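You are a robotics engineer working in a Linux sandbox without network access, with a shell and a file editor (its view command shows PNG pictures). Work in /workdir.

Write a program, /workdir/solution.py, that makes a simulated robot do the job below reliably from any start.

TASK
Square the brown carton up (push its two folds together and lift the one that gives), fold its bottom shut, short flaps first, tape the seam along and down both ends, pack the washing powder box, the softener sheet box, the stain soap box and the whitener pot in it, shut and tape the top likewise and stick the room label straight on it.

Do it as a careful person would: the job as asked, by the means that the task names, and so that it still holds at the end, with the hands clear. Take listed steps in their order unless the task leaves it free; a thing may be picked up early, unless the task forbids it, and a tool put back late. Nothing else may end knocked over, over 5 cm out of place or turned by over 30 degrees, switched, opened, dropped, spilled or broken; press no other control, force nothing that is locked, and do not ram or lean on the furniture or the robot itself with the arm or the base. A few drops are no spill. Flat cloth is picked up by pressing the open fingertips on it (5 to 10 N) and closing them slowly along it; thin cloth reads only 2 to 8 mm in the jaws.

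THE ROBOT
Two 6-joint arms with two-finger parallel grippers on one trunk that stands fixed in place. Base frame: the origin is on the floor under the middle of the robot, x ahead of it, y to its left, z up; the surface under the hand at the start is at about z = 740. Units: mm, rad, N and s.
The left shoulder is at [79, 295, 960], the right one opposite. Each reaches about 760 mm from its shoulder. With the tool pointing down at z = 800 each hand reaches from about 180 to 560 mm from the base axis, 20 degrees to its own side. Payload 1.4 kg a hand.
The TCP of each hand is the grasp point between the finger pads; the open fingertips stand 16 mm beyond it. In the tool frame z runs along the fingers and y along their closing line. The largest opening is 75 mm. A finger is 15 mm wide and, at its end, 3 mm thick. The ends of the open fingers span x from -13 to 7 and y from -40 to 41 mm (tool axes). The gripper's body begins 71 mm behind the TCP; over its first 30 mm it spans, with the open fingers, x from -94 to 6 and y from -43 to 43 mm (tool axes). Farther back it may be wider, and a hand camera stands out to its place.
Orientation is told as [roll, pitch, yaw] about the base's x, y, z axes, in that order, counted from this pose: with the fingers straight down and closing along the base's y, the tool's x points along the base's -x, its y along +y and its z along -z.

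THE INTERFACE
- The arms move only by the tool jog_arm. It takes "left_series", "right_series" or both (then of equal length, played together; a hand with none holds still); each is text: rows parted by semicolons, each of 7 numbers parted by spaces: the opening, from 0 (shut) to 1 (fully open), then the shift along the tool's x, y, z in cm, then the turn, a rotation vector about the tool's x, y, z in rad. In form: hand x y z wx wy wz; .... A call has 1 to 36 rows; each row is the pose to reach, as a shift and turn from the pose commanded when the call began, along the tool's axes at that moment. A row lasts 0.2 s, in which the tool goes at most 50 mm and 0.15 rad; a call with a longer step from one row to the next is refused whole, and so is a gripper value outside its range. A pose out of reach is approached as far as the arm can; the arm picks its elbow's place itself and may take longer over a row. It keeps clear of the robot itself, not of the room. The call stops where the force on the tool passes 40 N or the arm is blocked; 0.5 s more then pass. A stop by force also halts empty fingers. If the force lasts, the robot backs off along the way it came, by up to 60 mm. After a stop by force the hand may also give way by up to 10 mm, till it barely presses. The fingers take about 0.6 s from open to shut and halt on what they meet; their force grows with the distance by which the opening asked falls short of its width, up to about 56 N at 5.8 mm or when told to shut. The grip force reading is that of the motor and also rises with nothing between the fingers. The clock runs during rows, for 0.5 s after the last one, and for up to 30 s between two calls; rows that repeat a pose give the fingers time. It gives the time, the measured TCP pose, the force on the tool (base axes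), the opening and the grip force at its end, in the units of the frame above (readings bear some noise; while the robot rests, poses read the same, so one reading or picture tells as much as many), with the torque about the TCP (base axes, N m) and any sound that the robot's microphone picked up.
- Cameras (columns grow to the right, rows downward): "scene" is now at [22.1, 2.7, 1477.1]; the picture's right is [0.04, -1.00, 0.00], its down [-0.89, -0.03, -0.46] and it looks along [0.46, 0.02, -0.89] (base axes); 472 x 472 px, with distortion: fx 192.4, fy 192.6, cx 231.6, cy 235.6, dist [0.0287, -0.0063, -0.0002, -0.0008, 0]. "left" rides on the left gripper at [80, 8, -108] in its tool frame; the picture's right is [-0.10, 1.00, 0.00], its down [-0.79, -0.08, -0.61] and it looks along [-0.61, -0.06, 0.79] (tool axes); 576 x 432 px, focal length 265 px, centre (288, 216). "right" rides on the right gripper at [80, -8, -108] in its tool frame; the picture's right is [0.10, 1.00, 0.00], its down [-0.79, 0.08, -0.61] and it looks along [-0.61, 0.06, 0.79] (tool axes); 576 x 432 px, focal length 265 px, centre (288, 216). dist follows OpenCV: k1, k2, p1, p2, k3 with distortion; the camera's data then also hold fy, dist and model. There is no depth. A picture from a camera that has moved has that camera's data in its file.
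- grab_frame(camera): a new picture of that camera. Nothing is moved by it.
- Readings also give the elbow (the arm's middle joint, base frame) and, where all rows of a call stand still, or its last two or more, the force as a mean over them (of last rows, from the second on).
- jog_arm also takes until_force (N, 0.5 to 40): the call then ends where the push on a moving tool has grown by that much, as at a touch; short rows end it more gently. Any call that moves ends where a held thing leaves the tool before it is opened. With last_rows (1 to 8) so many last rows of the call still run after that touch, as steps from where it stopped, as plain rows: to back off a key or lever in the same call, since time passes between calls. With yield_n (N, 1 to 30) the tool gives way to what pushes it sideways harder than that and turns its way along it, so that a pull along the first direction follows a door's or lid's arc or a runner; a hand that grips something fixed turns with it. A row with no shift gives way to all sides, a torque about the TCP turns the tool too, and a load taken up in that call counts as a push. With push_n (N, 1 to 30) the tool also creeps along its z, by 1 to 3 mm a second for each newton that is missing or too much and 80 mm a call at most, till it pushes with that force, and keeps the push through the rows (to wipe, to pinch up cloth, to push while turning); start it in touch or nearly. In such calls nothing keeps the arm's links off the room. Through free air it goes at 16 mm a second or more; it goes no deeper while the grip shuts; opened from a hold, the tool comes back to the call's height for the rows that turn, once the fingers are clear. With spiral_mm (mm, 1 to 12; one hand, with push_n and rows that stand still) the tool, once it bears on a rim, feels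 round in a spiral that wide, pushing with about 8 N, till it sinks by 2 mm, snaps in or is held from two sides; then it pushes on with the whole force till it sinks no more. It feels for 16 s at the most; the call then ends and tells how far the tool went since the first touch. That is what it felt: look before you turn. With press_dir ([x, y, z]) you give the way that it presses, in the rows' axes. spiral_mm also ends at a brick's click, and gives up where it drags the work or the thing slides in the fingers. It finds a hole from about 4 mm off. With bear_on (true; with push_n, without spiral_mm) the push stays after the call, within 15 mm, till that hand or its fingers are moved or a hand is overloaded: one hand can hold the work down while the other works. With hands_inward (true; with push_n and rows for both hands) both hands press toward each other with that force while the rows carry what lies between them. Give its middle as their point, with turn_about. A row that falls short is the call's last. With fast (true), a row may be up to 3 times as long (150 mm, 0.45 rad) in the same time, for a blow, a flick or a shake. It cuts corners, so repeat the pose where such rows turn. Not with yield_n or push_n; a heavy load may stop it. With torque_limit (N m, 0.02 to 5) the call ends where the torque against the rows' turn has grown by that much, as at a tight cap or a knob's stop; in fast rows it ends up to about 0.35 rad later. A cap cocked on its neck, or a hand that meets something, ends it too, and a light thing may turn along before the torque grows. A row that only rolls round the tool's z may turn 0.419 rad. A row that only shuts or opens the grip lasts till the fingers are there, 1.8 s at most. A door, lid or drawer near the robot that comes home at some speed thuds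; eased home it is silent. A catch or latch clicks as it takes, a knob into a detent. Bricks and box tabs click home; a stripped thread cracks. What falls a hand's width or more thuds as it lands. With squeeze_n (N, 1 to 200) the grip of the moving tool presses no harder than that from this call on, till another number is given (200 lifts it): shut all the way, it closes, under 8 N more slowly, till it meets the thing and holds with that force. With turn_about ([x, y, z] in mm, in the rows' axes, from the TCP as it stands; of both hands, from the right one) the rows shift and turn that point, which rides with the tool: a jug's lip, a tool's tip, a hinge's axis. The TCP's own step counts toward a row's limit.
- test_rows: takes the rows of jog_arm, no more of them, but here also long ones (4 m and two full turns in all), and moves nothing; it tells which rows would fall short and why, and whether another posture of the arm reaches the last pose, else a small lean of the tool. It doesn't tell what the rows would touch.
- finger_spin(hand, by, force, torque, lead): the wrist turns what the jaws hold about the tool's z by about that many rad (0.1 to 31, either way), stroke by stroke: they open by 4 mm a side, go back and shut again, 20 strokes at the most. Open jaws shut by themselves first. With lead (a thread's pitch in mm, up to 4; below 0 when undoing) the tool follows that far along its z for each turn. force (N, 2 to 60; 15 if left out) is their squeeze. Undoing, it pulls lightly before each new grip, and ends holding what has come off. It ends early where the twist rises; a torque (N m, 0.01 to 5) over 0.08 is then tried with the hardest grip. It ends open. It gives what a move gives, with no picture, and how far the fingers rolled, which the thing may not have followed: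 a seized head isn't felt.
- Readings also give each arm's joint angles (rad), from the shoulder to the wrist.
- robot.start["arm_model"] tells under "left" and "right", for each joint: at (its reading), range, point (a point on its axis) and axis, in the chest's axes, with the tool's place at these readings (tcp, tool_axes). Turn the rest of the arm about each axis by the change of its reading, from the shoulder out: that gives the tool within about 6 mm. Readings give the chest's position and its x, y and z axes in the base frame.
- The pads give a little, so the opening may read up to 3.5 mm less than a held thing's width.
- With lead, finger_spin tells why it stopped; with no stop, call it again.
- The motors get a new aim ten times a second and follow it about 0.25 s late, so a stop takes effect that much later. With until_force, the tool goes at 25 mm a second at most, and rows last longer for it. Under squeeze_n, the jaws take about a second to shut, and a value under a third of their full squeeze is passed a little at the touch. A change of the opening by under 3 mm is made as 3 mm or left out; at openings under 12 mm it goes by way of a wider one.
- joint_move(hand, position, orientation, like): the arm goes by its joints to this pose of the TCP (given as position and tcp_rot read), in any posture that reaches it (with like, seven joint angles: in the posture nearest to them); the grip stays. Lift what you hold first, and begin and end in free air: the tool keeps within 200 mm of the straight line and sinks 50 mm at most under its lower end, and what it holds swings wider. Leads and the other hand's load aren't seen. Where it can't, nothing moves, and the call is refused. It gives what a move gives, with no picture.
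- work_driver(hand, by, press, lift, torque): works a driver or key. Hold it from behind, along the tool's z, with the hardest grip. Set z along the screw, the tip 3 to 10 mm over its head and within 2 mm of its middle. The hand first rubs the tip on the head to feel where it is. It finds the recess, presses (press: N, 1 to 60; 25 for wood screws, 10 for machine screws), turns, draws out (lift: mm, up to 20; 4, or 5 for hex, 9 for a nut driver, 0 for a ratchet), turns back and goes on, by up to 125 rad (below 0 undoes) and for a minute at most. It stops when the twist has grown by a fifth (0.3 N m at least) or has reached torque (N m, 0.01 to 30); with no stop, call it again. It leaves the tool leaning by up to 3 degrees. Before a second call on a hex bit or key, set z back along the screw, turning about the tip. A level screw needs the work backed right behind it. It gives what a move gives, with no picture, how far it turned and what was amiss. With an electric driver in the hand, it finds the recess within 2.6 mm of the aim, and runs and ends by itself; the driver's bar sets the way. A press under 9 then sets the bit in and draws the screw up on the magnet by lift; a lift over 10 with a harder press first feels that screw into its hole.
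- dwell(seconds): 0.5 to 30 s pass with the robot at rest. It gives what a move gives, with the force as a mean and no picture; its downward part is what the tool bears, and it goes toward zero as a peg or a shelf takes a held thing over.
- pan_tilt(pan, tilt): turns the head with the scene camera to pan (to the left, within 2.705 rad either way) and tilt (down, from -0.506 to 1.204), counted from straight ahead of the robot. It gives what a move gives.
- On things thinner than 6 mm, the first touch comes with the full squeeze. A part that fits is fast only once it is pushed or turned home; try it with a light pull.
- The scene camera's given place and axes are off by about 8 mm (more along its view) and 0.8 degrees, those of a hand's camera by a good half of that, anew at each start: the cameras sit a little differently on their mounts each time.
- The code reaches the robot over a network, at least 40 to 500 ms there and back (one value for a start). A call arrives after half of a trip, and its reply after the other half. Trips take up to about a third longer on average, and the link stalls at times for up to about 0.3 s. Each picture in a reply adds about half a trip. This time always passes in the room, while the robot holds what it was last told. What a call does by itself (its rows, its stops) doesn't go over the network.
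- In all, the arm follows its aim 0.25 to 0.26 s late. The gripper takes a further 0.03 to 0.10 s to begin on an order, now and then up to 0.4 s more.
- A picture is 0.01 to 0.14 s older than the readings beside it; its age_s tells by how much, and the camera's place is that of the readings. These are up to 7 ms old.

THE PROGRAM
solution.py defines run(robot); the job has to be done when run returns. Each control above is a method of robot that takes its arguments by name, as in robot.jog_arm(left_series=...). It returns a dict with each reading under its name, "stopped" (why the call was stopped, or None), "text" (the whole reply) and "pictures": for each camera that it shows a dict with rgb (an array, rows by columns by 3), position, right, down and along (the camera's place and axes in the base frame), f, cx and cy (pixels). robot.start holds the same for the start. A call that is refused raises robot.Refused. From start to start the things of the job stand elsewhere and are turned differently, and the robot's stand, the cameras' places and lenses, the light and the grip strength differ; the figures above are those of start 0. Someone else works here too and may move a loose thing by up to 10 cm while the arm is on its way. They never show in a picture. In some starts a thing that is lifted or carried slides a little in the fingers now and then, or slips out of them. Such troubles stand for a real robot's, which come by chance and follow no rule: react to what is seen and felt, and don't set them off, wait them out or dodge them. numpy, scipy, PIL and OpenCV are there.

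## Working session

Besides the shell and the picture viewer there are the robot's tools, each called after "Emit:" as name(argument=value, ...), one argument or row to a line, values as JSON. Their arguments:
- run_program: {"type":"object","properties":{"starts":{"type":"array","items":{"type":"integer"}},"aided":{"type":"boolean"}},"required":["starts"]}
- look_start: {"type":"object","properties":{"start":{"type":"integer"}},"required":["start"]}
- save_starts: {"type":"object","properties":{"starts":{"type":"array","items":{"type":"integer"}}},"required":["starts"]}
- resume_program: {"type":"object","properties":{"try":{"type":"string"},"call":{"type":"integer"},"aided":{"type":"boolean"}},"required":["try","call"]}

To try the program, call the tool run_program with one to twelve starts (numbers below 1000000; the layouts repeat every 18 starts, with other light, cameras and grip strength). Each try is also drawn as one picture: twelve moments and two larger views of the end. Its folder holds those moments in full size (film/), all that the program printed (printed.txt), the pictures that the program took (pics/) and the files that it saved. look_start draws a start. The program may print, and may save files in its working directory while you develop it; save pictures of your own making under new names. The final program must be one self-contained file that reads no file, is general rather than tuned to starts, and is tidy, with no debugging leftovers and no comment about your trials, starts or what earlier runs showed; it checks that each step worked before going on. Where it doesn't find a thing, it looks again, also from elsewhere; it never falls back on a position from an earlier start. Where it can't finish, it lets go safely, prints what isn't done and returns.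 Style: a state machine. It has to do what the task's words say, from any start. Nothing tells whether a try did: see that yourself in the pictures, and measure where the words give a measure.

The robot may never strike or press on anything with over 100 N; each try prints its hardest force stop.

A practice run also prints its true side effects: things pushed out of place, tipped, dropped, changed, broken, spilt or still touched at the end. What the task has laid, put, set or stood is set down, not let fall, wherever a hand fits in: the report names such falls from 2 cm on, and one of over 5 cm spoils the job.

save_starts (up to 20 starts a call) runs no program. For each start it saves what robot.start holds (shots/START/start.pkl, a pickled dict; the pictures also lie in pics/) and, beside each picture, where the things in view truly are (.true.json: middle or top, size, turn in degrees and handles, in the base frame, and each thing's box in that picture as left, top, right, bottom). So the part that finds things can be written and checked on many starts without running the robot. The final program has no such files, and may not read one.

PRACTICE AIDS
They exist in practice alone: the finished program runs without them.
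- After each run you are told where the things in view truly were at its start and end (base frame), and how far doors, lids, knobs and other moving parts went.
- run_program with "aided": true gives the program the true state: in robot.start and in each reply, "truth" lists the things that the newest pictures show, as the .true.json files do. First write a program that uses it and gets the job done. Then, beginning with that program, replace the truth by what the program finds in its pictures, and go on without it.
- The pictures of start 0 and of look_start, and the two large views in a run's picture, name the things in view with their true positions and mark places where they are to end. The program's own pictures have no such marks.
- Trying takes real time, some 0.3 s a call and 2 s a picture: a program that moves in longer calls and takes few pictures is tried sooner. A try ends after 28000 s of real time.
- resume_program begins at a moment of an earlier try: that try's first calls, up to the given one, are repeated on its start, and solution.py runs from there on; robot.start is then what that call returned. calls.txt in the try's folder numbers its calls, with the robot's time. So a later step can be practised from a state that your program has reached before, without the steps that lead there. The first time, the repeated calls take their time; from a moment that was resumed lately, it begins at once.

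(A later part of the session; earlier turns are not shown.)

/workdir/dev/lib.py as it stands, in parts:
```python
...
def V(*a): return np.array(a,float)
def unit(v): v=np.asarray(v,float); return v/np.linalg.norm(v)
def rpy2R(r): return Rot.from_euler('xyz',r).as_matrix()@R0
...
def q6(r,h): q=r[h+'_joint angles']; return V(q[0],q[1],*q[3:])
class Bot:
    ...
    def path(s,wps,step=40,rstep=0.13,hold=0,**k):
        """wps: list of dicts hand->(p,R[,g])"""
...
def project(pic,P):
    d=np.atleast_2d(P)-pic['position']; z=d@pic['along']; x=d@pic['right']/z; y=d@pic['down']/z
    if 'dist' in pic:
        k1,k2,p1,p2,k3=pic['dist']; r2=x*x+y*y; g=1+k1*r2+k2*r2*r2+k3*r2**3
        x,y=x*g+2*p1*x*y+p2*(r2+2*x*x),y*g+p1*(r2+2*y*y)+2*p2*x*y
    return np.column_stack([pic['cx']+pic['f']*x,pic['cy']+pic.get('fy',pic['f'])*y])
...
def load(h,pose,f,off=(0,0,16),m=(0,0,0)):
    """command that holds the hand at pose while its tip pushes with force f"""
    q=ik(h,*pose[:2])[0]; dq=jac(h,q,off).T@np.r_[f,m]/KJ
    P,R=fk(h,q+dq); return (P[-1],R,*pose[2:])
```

```bash
cd /workdir; cat > tmp/pe.py <<'EOF'
import sys; sys.path.insert(0,'/workdir/dev')
from lib import *
from scipy.optimize import least_squares
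from scipy import ndimage as ni
import glob
out=[]
for d in sorted(glob.glob('runs/009_*')):
    D=pickle.load(open(d+'/data.pkl','rb'))
    T={t['name']:t for x in D for t in x[2]}
    a=V(*T['brown carton left wall']['centre']); bb=V(*T['brown carton back wall']['pivot']); ax=-V(*T['brown carton back wall']['axis']); 
    ey=unit((a-bb)*[1,1,0]); ex=np.cross(ey,[0,0,1]); o=bb*[1,1,0]
    def P(x,y,z): return o+ex*x+ey*y+V(0,0,z)
    C=[P(-124,2,752),P(124,2,752),P(124,220,752),P(121,222,752),P(121,368,747),P(-121,368,747),P(-121,222,752),P(-124,220,752)]
    pts=np.vstack([C[i]+np.linspace(.05,.95,20)[:,None]*(C[(i+1)%8]-C[i]) for i in (0,1,3,4,5,7)])
    print(d)
    for c,p,tr,rd in D:
        f=p['rgb'].astype(float); br=(f[...,0]-f[...,2])/(f.sum(2)+30); gr=(f[...,1]-f[...,2])/(f.sum(2)+30)
        m=(br>0.07)&(br<0.22)&(gr>0.35*br)&(f.sum(2)>200)
        m=ni.binary_fill_holes(ni.binary_closing(m,iterations=2))
        lab,n=ni.label(ni.binary_opening(m,iterations=2)); uv=project(p,P(0,185,750))[0].clip(0,431).astype(int)
        cnt=np.bincount(lab[max(0,uv[1]-40):uv[1]+40,max(0,uv[0]-60):uv[0]+60].ravel()); cnt[0]=0; m=lab==cnt.argmax()
        dark=ni.binary_dilation(ni.binary_opening(f.max(2)<85,iterations=3),iterations=6)
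        sd=ni.distance_transform_edt(~m)-ni.distance_transform_edt(m); sd-=0.5*np.sign(sd)
        if c=='scene': piv=p['position']
        else: piv=V(*rd[c+'_position'])
        def cam(x):
            R=Rot.from_rotvec(np.radians(x[:3])).as_matrix(); q=dict(p)
            for k in ('right','down','along'): q[k]=R@p[k]
            q['position']=R@(p['position']-piv)+piv+x[3:]; return q
        x=np.zeros(6)
        for it,fs in enumerate((8,3,1)):
            uv=project(cam(x),pts); H,W=m.shape; ok=(uv[:,0]>8)&(uv[:,0]<W-8)&(uv[:,1]>8)&(uv[:,1]<H-8); ok[ok]=~dark[uv[ok,1].astype(int),uv[ok,0].astype(int)]
            r=least_squares(lambda x:np.r_[ni.map_coordinates(sd,project(cam(x),pts[ok]).T[::-1],order=1,mode='nearest'),x[:3]/10,x[3:]/30],x,loss='soft_l1',f_scale=fs); x=r.x
        s=''
        if c!='scene':
            R=rpy2R(rd[c+'_tcp_rot']); s=f'tool rot {R.T@x[:3]} tool t {R.T@x[3:]} q {np.round(q6(rd,c),1).tolist()}'
        print(' ',c,'rot',x[:3],'t',x[3:],'rms %.2f'%np.sqrt(np.mean(r.fun**2)),ok.sum(),s)
        im=p['rgb'][...,::-1].copy()
        for u in project(p,pts): cv2.circle(im,tuple(u.astype(int)),1,(0,0,255),-1)
        for u in project(cam(x),pts): cv2.circle(im,tuple(u.astype(int)),1,(0,255,0),-1)
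        out.append(cv2.resize(im if c=='scene' else im[::-1,::-1],(460,345)))
cv2.imwrite('tmp/a.png',np.vstack([np.hstack(out[i*7:i*7+4]) for i in range(4)]))
EOF
python3 tmp/pe.py
```

```text
runs/009_start16
  scene rot [ 0.5  0.5 -0.2] t [11.2 -5.9 -9.3] rms 0.40 117 
  right rot [ 1.1  0.3 -1.2] t [ 1.2  1.8 -3. ] rms 0.79 55 tool rot [-0.9 -0.3  1.3] tool t [-1.4  1.   3.3] q [0.8, 0.4, 1.5, 1.1, 1.6, 0.3]
  right rot [ 1.6 -0.8 -0.8] t [-0.6 -1.2  3.4] rms 0.55 65 tool rot [-1.5 -1.2  0.4] tool t [ 0.8  0.4 -3.6] q [0.4, 0.5, 1.5, 1.0, 1.2, 0.3]
  right rot [2.3 0.4 3.1] t [  5.8 -14.4   0.8] rms 0.48 68 tool rot [-3.5 -1.4 -0.9] tool t [  4.  -14.   -5.5] q [0.6, -0.3, 2.8, -0.0, 1.4, -0.2]
  left rot [-0.9 -0.6 -0.8] t [ 1.8 -6.6 -0.8] rms 1.05 102 tool rot [ 0.7 -0.9  0.7] tool t [-4.2 -5.2  1.6] q [0.9, 0.7, 1.1, 1.2, 1.6, 0.4]
  left rot [-0.8 -1.2 -0.7] t [ 5.1 -3.6 -1.9] rms 0.87 101 tool rot [ 0.6 -0.9  1.2] tool t [-5.4 -2.2  2.9] q [0.5, 0.7, 1.4, 0.9, 1.2, 0.5]
  left rot [-0.3 -0.1 -0.5] t [ 2.1 -6.5  7.1] rms 1.13 84 tool rot [ 0.5 -0.3  0.2] tool t [-9.3 -3.2 -0.9] q [0.9, -0.1, 2.6, -0.1, 1.6, 0.1]
runs/009_start2
  scene rot [ 0.3 -0.2  0.1] t [-21.6   1.3  14.4] rms 0.38 120 
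  right rot [ 2.9 -1.5 -2. ] t [ 4.  -0.1  1.9] rms 1.05 90 tool rot [-1.7 -2.6  2.2] tool t [-3.9 -1.8 -1.3] q [0.7, -0.1, 2.1, 1.0, 1.6, 0.2]
  right rot [ 1.  -2.5 -2.3] t [ 3.3 -3.8 -0.3] rms 1.05 82 tool rot [-0.8 -3.2  1.1] tool t [-3.  -3.8 -1.4] q [0.1, 0.1, 2.1, 0.9, 1.2, 0.0]
  right rot [ 2.  -2.2 -1.1] t [10.7 -6.   3.1] rms 1.01 85 tool rot [-0.9 -3.   0.5] tool t [-9.3 -8.1 -3.1] q [0.1, -0.3, 2.5, 0.7, 1.2, -0.2]
  left rot [-2.  -3.1  2.7] t [ -6.  -13.5   0.1] rms 1.06 90 tool rot [ 0.2 -3.6 -2.7] tool t [  0.4 -14.8   0. ] q [1.1, 0.8, 0.9, 1.4, 1.7, 0.7]
  left rot [-0.1 -2.7  2.6] t [ -3.4 -10.7   1.2] rms 1.35 84 tool rot [ 0.  -3.5 -1.4] tool t [  2.9 -10.5   3.1] q [0.8, 0.5, 1.6, 0.8, 1.3, 0.8]
  left rot [ -5.3 -16.6 -24.3] t [-128.   231.   -66.5] rms 2.74 120 tool rot [ 11.7 -15.8  22.5] tool t [ 225.7   89.6 -123.4] q [1.4, 0.0, 2.4, 0.1, 2.0, 0.5]
runs/009_start6
  scene rot [-0.4 -0.3 -0.9] t [ 7.8 16.4 -3.7] rms 0.44 116 
  right rot [ 0.3 -1.2 -0.9] t [-3.3  8.  -2. ] rms 0.79 78 tool rot [ 0.4 -1.3  0.8] tool t [-0.1  8.6  2.2] q [0.7, 0.3, 1.6, 1.0, 1.6, 0.3]
  right rot [ 1.  -1.5 -0.2] t [-2.2  1.1 -0.4] rms 0.82 89 tool rot [-0.9 -1.6 -0.4] tool t [2.2 1.  0.8] q [0.3, 0.5, 1.6, 0.9, 1.2, 0.3]
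  right rot [ 0.4 -1.4 -1.4] t [-7.5  8.4  2.3] rms 0.54 76 tool rot [ 1.4 -1.3  0.5] tool t [-1.9 11.3 -1.1] q [0.6, -0.5, 2.8, 0.0, 1.4, -0.1]
  left rot [3.  0.4 0.9] t [ 4.9  7.8 -2.9] rms 0.96 92 tool rot [-2.7  1.6 -0.5] tool t [-0.9  9.1  2.9] q [0.8, 0.5, 1.3, 1.1, 1.6, 0.4]
  left rot [3.8 1.7 0.9] t [ 1.8 -0.5 -3. ] rms 0.90 85 tool rot [-3.8  1.4 -1.5] tool t [-1.8  0.8  2.9] q [0.5, 0.5, 1.6, 0.9, 1.2, 0.4]
  left rot [2.4 3.2 1.4] t [7.5 9.1 0.3] rms 1.00 102 tool rot [-0.7  3.9 -1.4] tool t [ 0.1 11.8 -0.7] q [0.9, -0.3, 2.7, -0.0, 1.6, 0.1]
runs/009_start8
  scene rot [ -7.1 -17.3 -19.9] t [-174.3  206.7 -128.1] rms 4.48 120 
  right rot [ 5.6 -1.4 -0.5] t [-15.2   8.5   8. ] rms 1.02 56 tool rot [-4.4 -3.6  1.2] tool t [ 9.  14.  -9.6] q [1.0, 0.0, 2.0, 1.0, 1.7, 0.6]
  right rot [ 3.5 -3.7 -1.2] t [-8.2  7.  11.5] rms 0.34 70 tool rot [-3.3 -4.1 -0.5] tool t [ 7.6 11.5 -7.6] q [0.5, -0.0, 2.2, 0.7, 1.2, 0.5]
  right rot [-2.2 -6.  -9.5] t [-233.6    2.3   96.3] rms 3.32 60 tool rot [ 8.1 -6.4  4.9] tool t [ 150.1  140.  -147.3] q [0.8, -0.6, 2.7, 0.5, 1.5, 0.4]
  left rot [  4.3 -17.2 -21.5] t [-67.3  24.5 -34.7] rms 6.98 87 tool rot [ -7.  -14.4  22.8] tool t [76.1 -2.8 23. ] q [1.1, 0.2, 1.7, 1.1, 1.7, 0.7]
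  left rot [-0.1 -0.6 -3.3] t [-2.3  3.  -3.3] rms 0.66 83 tool rot [0.1 0.8 3.3] tool t [2.3 4.  1.9] q [0.6, 0.1, 2.1, 0.7, 1.2, 0.7]
  left rot [14.3  8.2 -8.8] t [-73.   -6.9 -85.4] rms 8.29 74 tool rot [ 1.7 15.9  9.6] tool t [ 95.7 -50.6  30.9] q [1.4, -0.5, 2.7, 0.3, 2.0, 0.6]
```

View /workdir/tmp/a.png

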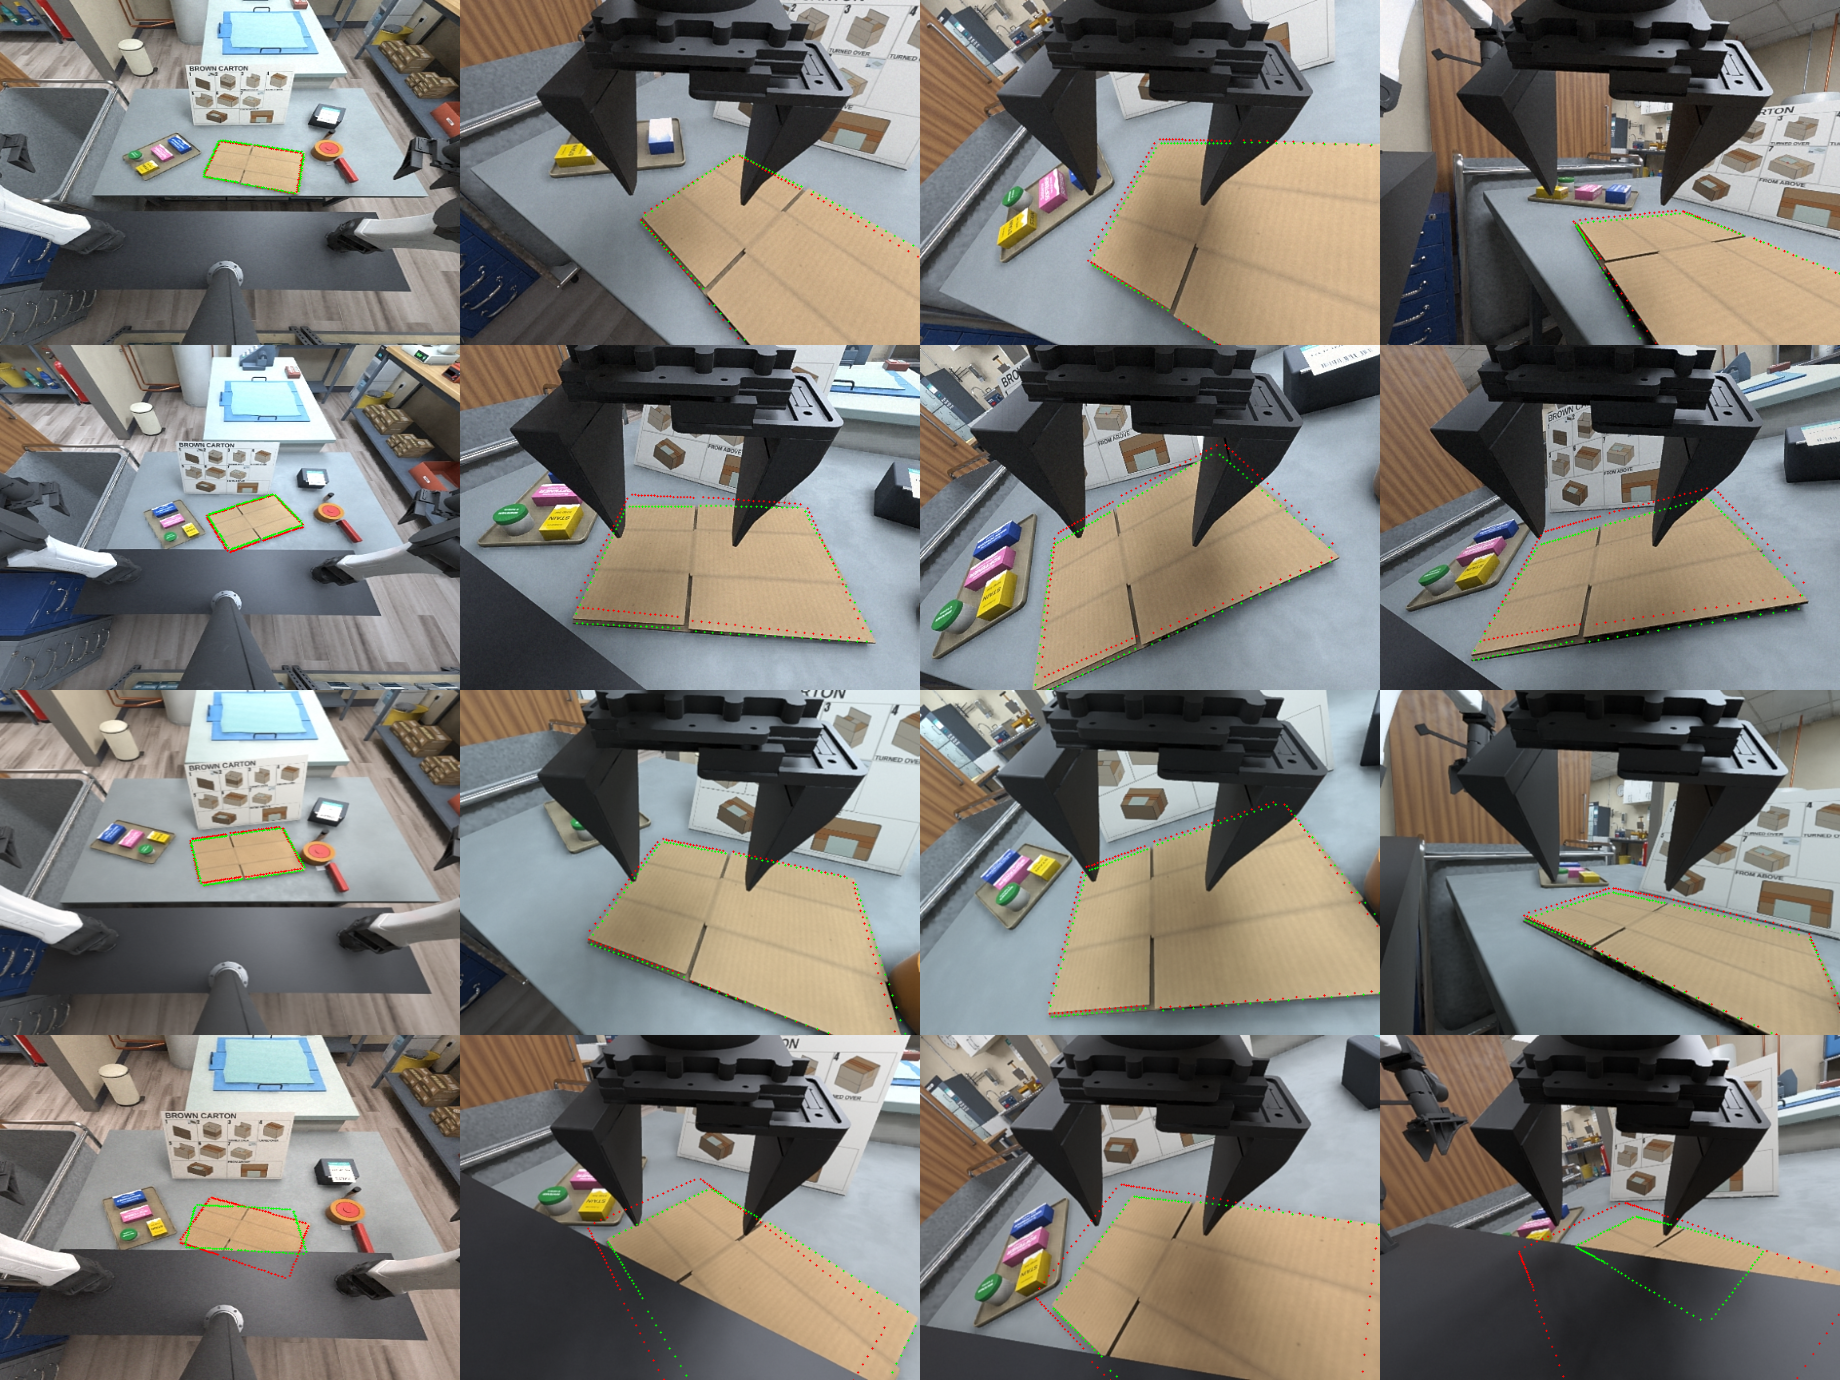

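```bash
cd /workdir; ls; cat dev/lib.py; cat solution.py
```

```text
dev
pics
runs
shots
solution.py
start0
tmp
import numpy as np, cv2, time, os, pickle, json
from scipy.spatial.transform import Rotation as Rot
np.set_printoptions(precision=1,suppress=True,linewidth=220)
R0=np.diag([-1.,1,-1])
def V(*a): return np.array(a,float)
def unit(v): v=np.asarray(v,float); return v/np.linalg.norm(v)
def rpy2R(r): return Rot.from_euler('xyz',r).as_matrix()@R0
def R2rpy(R): return Rot.from_matrix(R@R0).as_euler('xyz')
def ori(r=0,p=0,y=0): return rpy2R(np.radians([r,p,y]))
def rot(ax,deg): return Rot.from_rotvec(unit(ax)*np.radians(deg)).as_matrix()
def rx(d): return rot([1,0,0],d)
def ry(d): return rot([0,1,0],d)
def rz(d): return rot([0,0,1],d)
def frame(z,x):
    z=unit(z); x=unit(np.asarray(x,float)-z*np.dot(x,z)); return np.column_stack([x,np.cross(z,x),z])
SIDE={'left':1,'right':-1}
LO=np.array([-2.58,-1.535,0.035,-1.535,0.035,-2.059]); HI=np.array([3.019,2.059,3.054,1.535,3.106,2.059])
def ik(h,p,R):
    s=SIDE[h]; W=np.asarray(p,float)-R@V(44,0,166.3)-V(60,300*s,960)
    a1=np.arctan2(W[1],W[0]); Q=rz(-np.degrees(a1))@R; z=Q[:,2]
    a5=np.arcsin(np.clip(z[1],-1,1)); ph=np.arctan2(-z[0],-z[2])
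    M=(ry(np.degrees(ph))@rx(np.degrees(a5))).T@Q@R0; a6=np.arctan2(M[1,0],M[0,0])
    u=np.hypot(W[0],W[1])-20+74*np.sin(ph); v=W[2]+74*np.cos(ph); d=np.hypot(u,v)
    L1,L2=264,np.hypot(245,60); c=(d*d-L1*L1-L2*L2)/(2*L1*L2)
    e=np.arccos(np.clip(c,-1,1)); a2=np.arctan2(u,v)-np.arctan2(L2*np.sin(e),L1+L2*np.cos(e))
    a3=e-np.arctan2(245,60); a4=ph-a2-a3
    q=V(-s*a1,a2,a3+np.pi/2,a4+np.pi/2,s*a5+np.pi/2,s*a6)
    mg=min(np.min(q-LO),np.min(HI-q),(L1+L2-d)/60)
    return q,mg
def fk(h,q):
    s=SIDE[h]; D=np.degrees; P=[]
    R=rz(D(-s*q[0])); p=V(60,300*s,960)+R@V(20,0,0); P.append(p)
    R=R@ry(D(q[1])); p=p+R@V(0,0,264); P.append(p)
    R=R@ry(D(q[2])-90); p=p+R@V(245,0,60); P.append(p)
    R=R@ry(D(q[3])-90); p=p+R@V(0,0,-74); P.append(p)
    R=R@rx(s*(D(q[4])-90))@rz(s*D(q[5]))@R0; p=p+R@V(44,0,166.3); P.append(p)
    return P,R
def q6(r,h): q=r[h+'_joint angles']; return V(q[0],q[1],*q[3:])
class Bot:
    def __init__(s,robot,res=None):
        s.r=robot; s.last=robot.start; s.n=0; s.truth=robot.start.get('truth',[])
        s.cmd={h:s.pose(h) for h in ('left','right')}
        s.g={h:min(1,s.last[h+'_grip_width']/74.5) for h in ('left','right')}
        s.log={}
        if res:
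            import glob
            s.log=pickle.load(open(glob.glob(f'/workdir/runs/{res[0]:03d}*/state.pkl')[0],'rb')); s.n=res[1]
            s.cmd,s.g,s.last=s.log[s.n]
        import atexit
    def keep(s):
        s.log[s.n]=(dict(s.cmd),dict(s.g),{k:v for k,v in s.last.items() if k!='pictures'}); pickle.dump(s.log,open('state.pkl','wb'))
    def got(s,r):
        s.n+=1
        if 'left_position' in r: s.last=r
        if 'truth' in r: s.truth=r['truth']
        return r
    def T(s,name):
        for t in s.truth:
            if t['name']==name or t['name']=='brown carton '+name: return t
    def pose(s,h): return np.array(s.last[h+'_position'],float),rpy2R(s.last[h+'_tcp_rot'])
    def F(s,h): return np.array(s.last[h+'_wrist_force'])
    def pic(s,c,tag=None):
        r=s.got(s.r.grab_frame(camera=c)); s.keep(); p=r['pictures'][c]
        if tag: cv2.imwrite(f'{s.n:03d}_{c}_{tag}.png',p['rgb'][...,::-1])
        return p
    def head(s,pan,tilt): return s.got(s.r.pan_tilt(pan=pan,tilt=tilt))
    def dwell(s,t): return s.got(s.r.dwell(seconds=t))
    def jm(s,h,p,R,**k):
        s.got(s.r.joint_move(hand=h,position=[float(x) for x in p],orientation=[float(x) for x in R2rpy(R)],**k))
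        s.cmd[h]=(np.array(p,float),R); s.keep()
        return s.last
    def path(s,wps,step=40,rstep=0.13,hold=0,**k):
        """wps: list of dicts hand->(p,R[,g])"""
        hands=[h for h in ('left','right') if any(h in w for w in wps)]
        cur={h:(*s.cmd[h],s.g[h]) for h in hands}; rows=[]
        for w in wps:
            nx={h:cur[h] for h in hands}
            for h in hands:
                if h in w:
                    t=w[h]; nx[h]=(cur[h][0] if t[0] is None else np.array(t[0],float),cur[h][1] if t[1] is None else t[1],t[2] if len(t)>2 else cur[h][2])
            n=max([w.get('n',1)]+[int(np.ceil(max(np.linalg.norm(nx[h][0]-cur[h][0])/w.get('step',step),Rot.from_matrix(cur[h][1].T@nx[h][1]).magnitude()/rstep)-1e-6)) for h in hands])
            for i in range(1,n+1):
                rows.append({h:(cur[h][0]+(nx[h][0]-cur[h][0])*i/n,cur[h][1]@Rot.from_rotvec(Rot.from_matrix(cur[h][1].T@nx[h][1]).as_rotvec()*i/n).as_matrix(),nx[h][2]) for h in hands})
            cur=nx
        rows+=[rows[-1]]*hold
        for h in hands:
            ms=[ik(h,r[h][0],r[h][1]) for r in rows]; i=int(np.argmin([m[1] for m in ms]))
            if ms[i][1]<0: print('!! reach',h,'row',i,rows[i][h][0],np.round(ms[i][0],2).tolist(),round(ms[i][1],2))
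        while rows:
            part,rows=rows[:36],rows[36:]; kk=dict(k)
            for h in hands:
                p0,Ra=s.cmd[h]
                kk[h+'_series']='; '.join(' '.join('%.4f'%v for v in [r[h][2],*(Ra.T@(r[h][0]-p0)/10),*Rot.from_matrix(Ra.T@r[h][1]).as_rotvec()]) for r in part)
            s.got(s.r.jog_arm(**kk))
            for h in hands: s.cmd[h]=part[-1][h][:2]; s.g[h]=part[-1][h][2]
            extra=[l for l in s.last['text'].split('\n') if not l.startswith(('stops so far','clock','left_','right_','left joints','right joints','chest','head'))]
            if extra: print('  #',s.n,extra)
            if s.last['stopped'] or 'push_n' in k or 'yield_n' in k:
                for h in hands: s.cmd[h]=s.pose(h)
            s.keep()
            if s.last['stopped']: break
        return s.last
    def move(s,**k):
        w={h:k.pop(h) for h in ('left','right','n') if h in k}
        return s.path([w],**k)
    def settle(s,tol=1.5,it=3,**tg):
        for i in range(it):
            w={}
            for h,t in tg.items():
                p,R=s.pose(h); e=np.array(t[0])-p
                if np.linalg.norm(e)>tol: w[h]=(s.cmd[h][0]+e*0.9,s.cmd[h][1])
            if not w: break
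            s.path([w],hold=1)
    def show(s,tag='',hands=('left','right')):
        for h in hands:
            p,R=s.pose(h); c=s.cmd[h]
            print(s.n,tag,h[0],'p',p,'err',p-c[0],'rerr',np.degrees(Rot.from_matrix(R@c[1].T).as_rotvec()),'F',s.F(h),'w',s.last[h+'_grip_width'],s.last[h+'_grasp_force'],s.last['stopped'] or '')
    def carton(s,tag=''):
        o=[]
        for t in s.truth:
            n=t['name']
            if n=='brown carton': o.insert(0,f"C{t['centre']} y{t['yaw']} t{t['tilt']}")
            elif n.startswith('brown carton') and 'now' in t: o.append(''.join(w[0] if w!='bottom' else 'B' for w in n.split()[2:])+'=%g'%t['now'])
        print('   ',tag,o[0] if o else '',' '.join(sorted(o[1:])))
    def save(s):
        pickle.dump((s.cmd,s.g),open(f'state_{s.n}.pkl','wb'))
def project(pic,P):
    d=np.atleast_2d(P)-pic['position']; z=d@pic['along']; x=d@pic['right']/z; y=d@pic['down']/z
    if 'dist' in pic:
        k1,k2,p1,p2,k3=pic['dist']; r2=x*x+y*y; g=1+k1*r2+k2*r2*r2+k3*r2**3
        x,y=x*g+2*p1*x*y+p2*(r2+2*x*x),y*g+p1*(r2+2*y*y)+2*p2*x*y
    return np.column_stack([pic['cx']+pic['f']*x,pic['cy']+pic.get('fy',pic['f'])*y])
def rays(pic,uv):
    uv=np.atleast_2d(np.asarray(uv,float))
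    K=np.array([[pic['f'],0,pic['cx']],[0,pic.get('fy',pic['f']),pic['cy']],[0,0,1]])
    n=cv2.undistortPoints(uv.reshape(-1,1,2),K,np.array(pic.get('dist',np.zeros(5)),float)).reshape(-1,2)
    return n[:,:1]*pic['right']+n[:,1:]*pic['down']+np.array(pic['along'])
def ground(pic,uv,z=740):
    d=rays(pic,uv); return pic['position']+d*((z-pic['position'][2])/d[:,2:])
def loadpic(f):
    p={k:(np.array(v) if isinstance(v,list) else v) for k,v in json.load(open(f[:-4]+'.json')).items()}
    p['rgb']=cv2.imread(f)[...,::-1].copy(); return p
def lookpose(h,target,R,dist,ang=17):
    cam=V(80,8*SIDE[h],-108); d=V(-np.sin(np.radians(ang)),0,np.cos(np.radians(ang)))
    return np.asarray(target,float)-R@(cam+d*dist),R
def tip(p,R,off=(0,0,16)):
    """TCP pose that puts the tool point off at p"""
    return np.asarray(p,float)-R@np.asarray(off,float),R
def jac(h,q,off=(0,0,0)):
    P,R=fk(h,q); p=P[-1]+R@np.asarray(off,float); J=np.zeros((6,6))
    for i in range(6):
        d=np.zeros(6); d[i]=1e-5; P2,R2=fk(h,q+d)
        J[:3,i]=(P2[-1]+R2@np.asarray(off,float)-p)/1e-5/1000; J[3:,i]=Rot.from_matrix(R2@R.T).as_rotvec()/1e-5
    return J
def jshow(b,h):
    q=q6(b.last,h); qc=ik(h,*b.cmd[h])[0]; tau=jac(h,q).T@np.r_[b.F(h),b.last[h+'_torque']]
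    print('      J',h[0],'dq',np.round(q-qc,3).tolist(),'tau',np.round(tau,2).tolist())
KJ=V(80,80,80,11,11,11)
def load(h,pose,f,off=(0,0,16),m=(0,0,0)):
    """command that holds the hand at pose while its tip pushes with force f"""
    q=ik(h,*pose[:2])[0]; dq=jac(h,q,off).T@np.r_[f,m]/KJ
    P,R=fk(h,q+dq); return (P[-1],R,*pose[2:])
import sys; sys.path.insert(0,'/workdir/dev')
from lib import *
def run(robot):
    b=Bot(robot); D=[]
    def pic(c):
        p=b.pic(c); D.append((c,p,b.truth,{k:v for k,v in b.last.items() if k!='pictures'}))
    b.move(left=([250,520,1020],ori(0,0,20)),right=([200,-560,1050],ori(0,0,-30)))
    b.head(0,1.1); pic('scene')
    c=V(*b.T('inside')['top']); c[2]=745; c[0]+=42; c[1]-=75
    for h,s in (('right',-1),('left',1)):
        for R,d in ((ori(0,-10,-s*20),330),(ori(-s*25,0,0),300),(ori(0,-45,-s*40),330)):
            b.move(**{h:lookpose(h,c+V(-30,s*60,0),R,d)},hold=3); pic(h)
        b.move(**{h:([250,s*520,1020],ori(0,0,s*20))})
    pickle.dump(D,open('data.pkl','wb'))
```

View /workdir/start0/pics/000_scene.png

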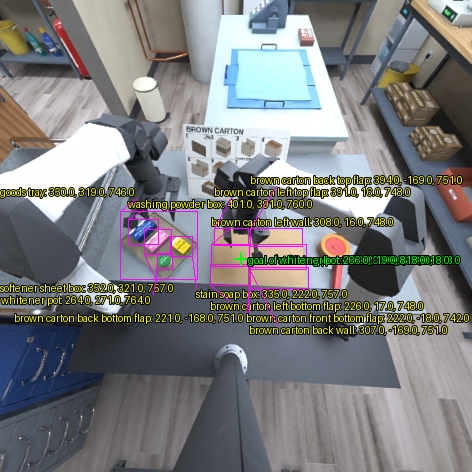

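```bash
cd /workdir; ls runs runs/008_start0 runs/007_start0 tmp dev; cat runs/007_start0/printed.txt | tail -40; cat runs/008_start0/printed.txt; cat runs/008_start0/calls.txt | cut -c1-200
```

```text
dev:
__pycache__
lib.py
lib0.py
mont.py

runs:
002_start1
003_start6
004_start0
005_start0
006_start0
007_start0
008_start0
009_start16
009_start2
009_start6
009_start8

runs/007_start0:
007_left_b.png
008_right_b.png
014_left_c.png
015_right_c.png
calls.txt
film
film.png
pics
printed.txt
solution.py

runs/008_start0:
023_scene_a.png
calls.txt
film
film.png
pics
printed.txt
solution.py
state.pkl

tmp:
a.png
b.png
c.png
kin.py
pe.py
r.py
scenes0.png
scenes1.png
2  l p [313.2  94.  765.4] err [5.2 0.4 6.4] rerr [ 0.  -1.2  0. ] F [-0.6  1.2  2.1] w 39.9 0.1 
2  r p [ 309.6 -298.1  756.3] err [ 1.6 -3.3  6.5] rerr [-0.9  0.  -0.3] F [ 0.1 -0.6  3.9] w 2.3 0.0 
3  l p [312.9  94.1 765. ] err [4.9 0.5 6. ] rerr [ 0.  -1.1  0. ] F [-0.3  0.3  3. ] w 39.9 0.1 
3  r p [ 309.7 -297.   756.4] err [  2.8 -16.6   4.8] rerr [-2.9 -0.2  0.3] F [ 1.4 -5.8  5.6] w 2.6 1.2 
     C[308.0, -19.0, 742.0] y-90.0 t0 bBf=0 btf=0 bw=178 fBf=0 ftf=0 lBf=0 ltf=0 lw=2
4 3 l p [305.7  74.9 765.9] err [-5.6  9.1 -0.3] rerr [1.5 0.1 0.1] F [-4.8  3.3  2. ] w 39.9 0.6 
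4 3 r p [ 309.6 -296.6  756.4] err [  3.7 -18.4   4.4] rerr [-3.7 -0.3  0.5] F [ 2.9 -7.3  4.9] w 2.6 1.7 
     C[308.0, -23.0, 742.0] y-90.0 t0 bBf=0 btf=0 bw=178 fBf=0 ftf=0 lBf=0 ltf=0 lw=2
5 8 l p [309.6  65.5 770.4] err [-7.7 19.9 -7.5] rerr [4.6 0.8 0.6] F [-5.6  6.9  2.6] w 40.3 1.7 
5 8 r p [ 309.3 -296.1  756.3] err [  5.6 -35.8   0.9] rerr [-8.4 -0.8  0.8] F [  3.7 -11.4   6.6] w 2.3 0.1 
     C[309.0, -32.0, 743.0] y-90.0 t1 bBf=0 btf=0 bw=178 fBf=0 ftf=0 lBf=0 ltf=0 lw=2
6 14 l p [309.8  64.1 771.4] err [-12.8  41.7 -22.6] rerr [10.2  2.3  2.1] F [-4.2 10.4  1.6] w 40.6 2.8 
6 14 r p [ 309.1 -294.8  756.5] err [  8.5 -55.4  -4.7] rerr [-13.6  -1.6   1.3] F [ -1.8 -14.4   7.8] w 2.0 0.1 
     C[309.0, -32.0, 743.0] y-90.0 t1 bBf=0 btf=0 bw=178 fBf=0 ftf=0 lBf=0 ltf=0 lw=2
9 14 l p [308.   64.5 772.2] err [-15.4  45.2 -37.5] rerr [11.6  2.9  2.3] F [-3.2  9.4 -3.6] w 40.6 4.2 
9 14 r p [ 309.9 -293.6  756.6] err [  9.3 -54.2  -4.6] rerr [-13.5  -1.7   0.9] F [ -1.7 -13.4   6.7] w 2.0 0.0 
     C[308.0, -31.0, 743.0] y-90.0 t1 bw=178 fBf=0 ftf=0 lBf=0 ltf=0 lw=2 rBf=-0 rw=2
10 14 l p [308.   64.6 779.2] err [-15.   46.2 -41.5] rerr [12.   3.5  2.3] F [-1.2  8.9 -5.8] w 40.6 3.7 
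10 14 r p [ 309.9 -293.6  756.6] err [  9.3 -54.2  -4.6] rerr [-13.5  -1.7   0.9] F [ -1.3 -14.6   7.3] w 2.0 0.1 
     C[307.0, -30.0, 748.0] y-90.0 t2 bw=178 fBf=0 ftf=0 lBf=0 ltf=0 lw=2 rBf=-0 rw=2
11 18 l p [308.1  63.2 790.3] err [-16.1  60.8 -54.2] rerr [15.9  4.2  3.8] F [-1.3 13.7 -5.2] w 40.9 5.7 
11 18 r p [ 309.7 -292.9  756.6] err [ 11.5 -67.   -9.3] rerr [-17.1  -2.4   1.1] F [ -0.9 -17.2   7.3] w 1.7 0.1 
     C[308.0, -31.0, 755.0] y-90.0 t3 bw=178 fBf=0 ftf=0 lBf=0 ltf=0 lw=2 rBf=-0 rw=2
12 22 l p [309.4  60.  805.5] err [-14.6  73.2 -64.2] rerr [20.   5.   5.4] F [-0.9 16.9 -3.2] w 41.2 7.2 
12 22 r p [ 309.5 -292.3  756.7] err [ 13.8 -79.5 -14.7] rerr [-20.6  -3.2   1.4] F [  1.9 -21.3   5.2] w 1.3 0.1 
     C[309.0, -31.0, 759.0] y-90.0 t9 bw=169.7 fBf=0 ftf=0 lBf=-0 ltf=0 lw=10.3 rBf=-0 rw=10.3
13 22 l p [310.6  55.1 832. ] err [-11.8  73.7 -61.7] rerr [20.   4.6  5.4] F [-3.7 18.9 -0.5] w 41.2 6.9 
13 22 r p [ 309.6 -292.3  756.6] err [ 13.9 -79.5 -14.8] rerr [-20.6  -3.2   1.4] F [  3.3 -21.4   5.9] w 1.0 0.0 
     C[310.0, -34.0, 772.0] y-90.0 t16 bw=162.4 fBf=0 ftf=0 lBf=-0 ltf=0 lw=17.6 rBf=-0 rw=17.6
30.228449821472168
14 20 l p [310.2  56.2 831.8] err [ -3.8  35.2 -22.2] rerr [10.   1.7  1.5] F [0.8 7.3 0.5] w 40.6 3.1 
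14 20 r p [ 308.8 -296.2  757.2] err [  9.7 -36.1  -4. ] rerr [-10.4  -2.2  -0.3] F [-4.7 -6.7  6.1] w 1.7 0.1 
     C[309.0, -35.0, 773.0] y-90.0 t16 bBf=-0 btf=0 bw=161.9 fBf=0 ftf=0 lBf=-0 ltf=0 lw=18.1
15 25 l p [308.9  55.9 838.2] err [ -1.9  24.6 -23. ] rerr [6.9 0.9 0.9] F [ 2.7  4.  -3.5] w 40.3 2.5 
15 25 r p [ 309.5 -297.5  757.4] err [  6.2 -19.2   1.6] rerr [-5.4 -1.3 -0.8] F [-3.8 -2.5  7.5] w 1.7 0.0 
     C[308.0, -36.0, 777.0] y-90.0 t17 bBf=-0 btf=0 bw=161.7 fBf=0 ftf=0 lBf=-0 ltf=0 lw=18.2
16 35 l p [300.7  49.5 861.2] err [ -8.3  28.5 -28.6] rerr [7.7 2.1 1.1] F [-1.4  6.5 -4.3] w 40.3 2.3 
16 35 r p [ 310.2 -299.8  757.4] err [  5.1 -12.9   4. ] rerr [-4.6 -0.9 -0.6] F [-5.4  0.4  8.2] w 1.3 0.1 
     C[302.0, -40.0, 794.0] y-88.0 t21 bBf=-0 btf=0 bw=162 fBf=0 ftf=0 lBf=-0 ltf=0 lw=18
17 45 l p [302.7  27.2 891.5] err [ -5.6  27.9 -25.9] rerr [7.4 2.1 1.3] F [-0.8  7.9 -2.1] w 40.3 2.5 
17 45 r p [ 311.1 -302.2  757.3] err [  6.  -13.7   4.5] rerr [-4.6 -0.7 -1. ] F [-4.  -1.6 10.2] w 1.0 0.1 
     C[303.0, -53.0, 802.0] y-89.0 t33 bBf=-0 btf=0 bw=144.2 fBf=-0 ftf=0 lBf=-0 ltf=0 lw=35.8
18 35 l p [306.8  35.2 885.9] err [-1.2  6.3 -0.6] rerr [2.9 0.9 0.9] F [2.  0.6 3. ] w 40.3 0.3 
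     C[306.0, -49.0, 801.0] y-89.0 t31 bBf=-0 btf=0 bw=147.1 fBf=-0 ftf=0 lBf=0 ltf=0 lw=32.9
19 25 l p [306.3  47.9 859.8] err [-1.7  1.4  6.3] rerr [1.  1.  0.5] F [0.2 0.8 2.6] w 40.3 0.8 
     C[305.0, -43.0, 787.0] y-89.0 t24 bBf=-0 btf=0 bw=153.4 fBf=-0 ftf=0 lBf=0 ltf=0 lw=26.5
20 15 l p [305.1  59.8 824.6] err [-2.9  1.7  6.9] rerr [0.6 0.7 0.4] F [-0.8  0.8  3.8] w 40.3 0.3 
     C[304.0, -36.0, 770.0] y-89.0 t15 bBf=-0 btf=0 bw=162.6 fBf=-0 ftf=0 lBf=0 ltf=0 lw=17.4
21 5 l p [305.4  65.4 785.2] err [-2.6  2.   5.1] rerr [0.3 1.  0.3] F [0.2 0.7 3.2] w 40.3 0.4 
     C[305.0, -32.0, 751.0] y-89.0 t5 bBf=-0 btf=0 bw=172.7 fBf=-0 ftf=0 lBf=0 ltf=0 lw=7.3
     C[305.0, -29.0, 742.0] y-90.0 t0 btf=0 bw=170.2 fBf=0 ftf=0 lBf=0 ltf=0 lw=9.8
     C[305.0, -29.0, 742.0] y-90.0 t0 btf=0 bw=170.2 fBf=0 ftf=0 lBf=0 ltf=0 lw=9.8
     C[305.0, -29.0, 742.0] y-90.0 t0 btf=0 bw=170.2 fBf=0 ftf=0 lBf=0 ltf=0 lw=9.8
1 2.6 s jog_arm
2 4.9 s jog_arm
3 6.3 s jog_arm
4 7.5 s jog_arm
5 8.8 s jog_arm
6 10.0 s jog_arm
7 10.1 s grab_frame
8 10.3 s grab_frame
9 11.8 s jog_arm
10 13.0 s jog_arm
11 14.2 s jog_arm
12 15.5 s jog_arm
13 16.7 s jog_arm
14 18.1 s jog_arm
15 19.6 s jog_arm
16 21.0 s jog_arm
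17 22.5 s jog_arm
18 23.9 s jog_arm
19 25.5 s jog_arm
20 26.9 s jog_arm
21 28.3 s jog_arm
22 30.5 s jog_arm
23 30.6 s grab_frame
24 36.3 s dwell
```

```bash
cd /workdir; python3 -c "
import pickle,json
s=pickle.load(open('shots/0/start.pkl','rb'))
print(s.keys())
import glob
for f in glob.glob('shots/0/pics/*scene.true.json'):
    for t in json.load(open(f)): print(t)
"
```

```text
dict_keys(['stopped', 'text', 'clock', 'left_position', 'left_tcp_rot', 'left_wrist_force', 'left_torque', 'left_grip_width', 'left_grasp_force', 'left_joint angles', 'left_elbow', 'right_position', 'right_tcp_rot', 'right_wrist_force', 'right_torque', 'right_grip_width', 'right_grasp_force', 'right_joint angles', 'right_elbow', 'chest position', 'chest axes', 'head pan, tilt', 'pictures', 'arm_model'])
time_s
things
```

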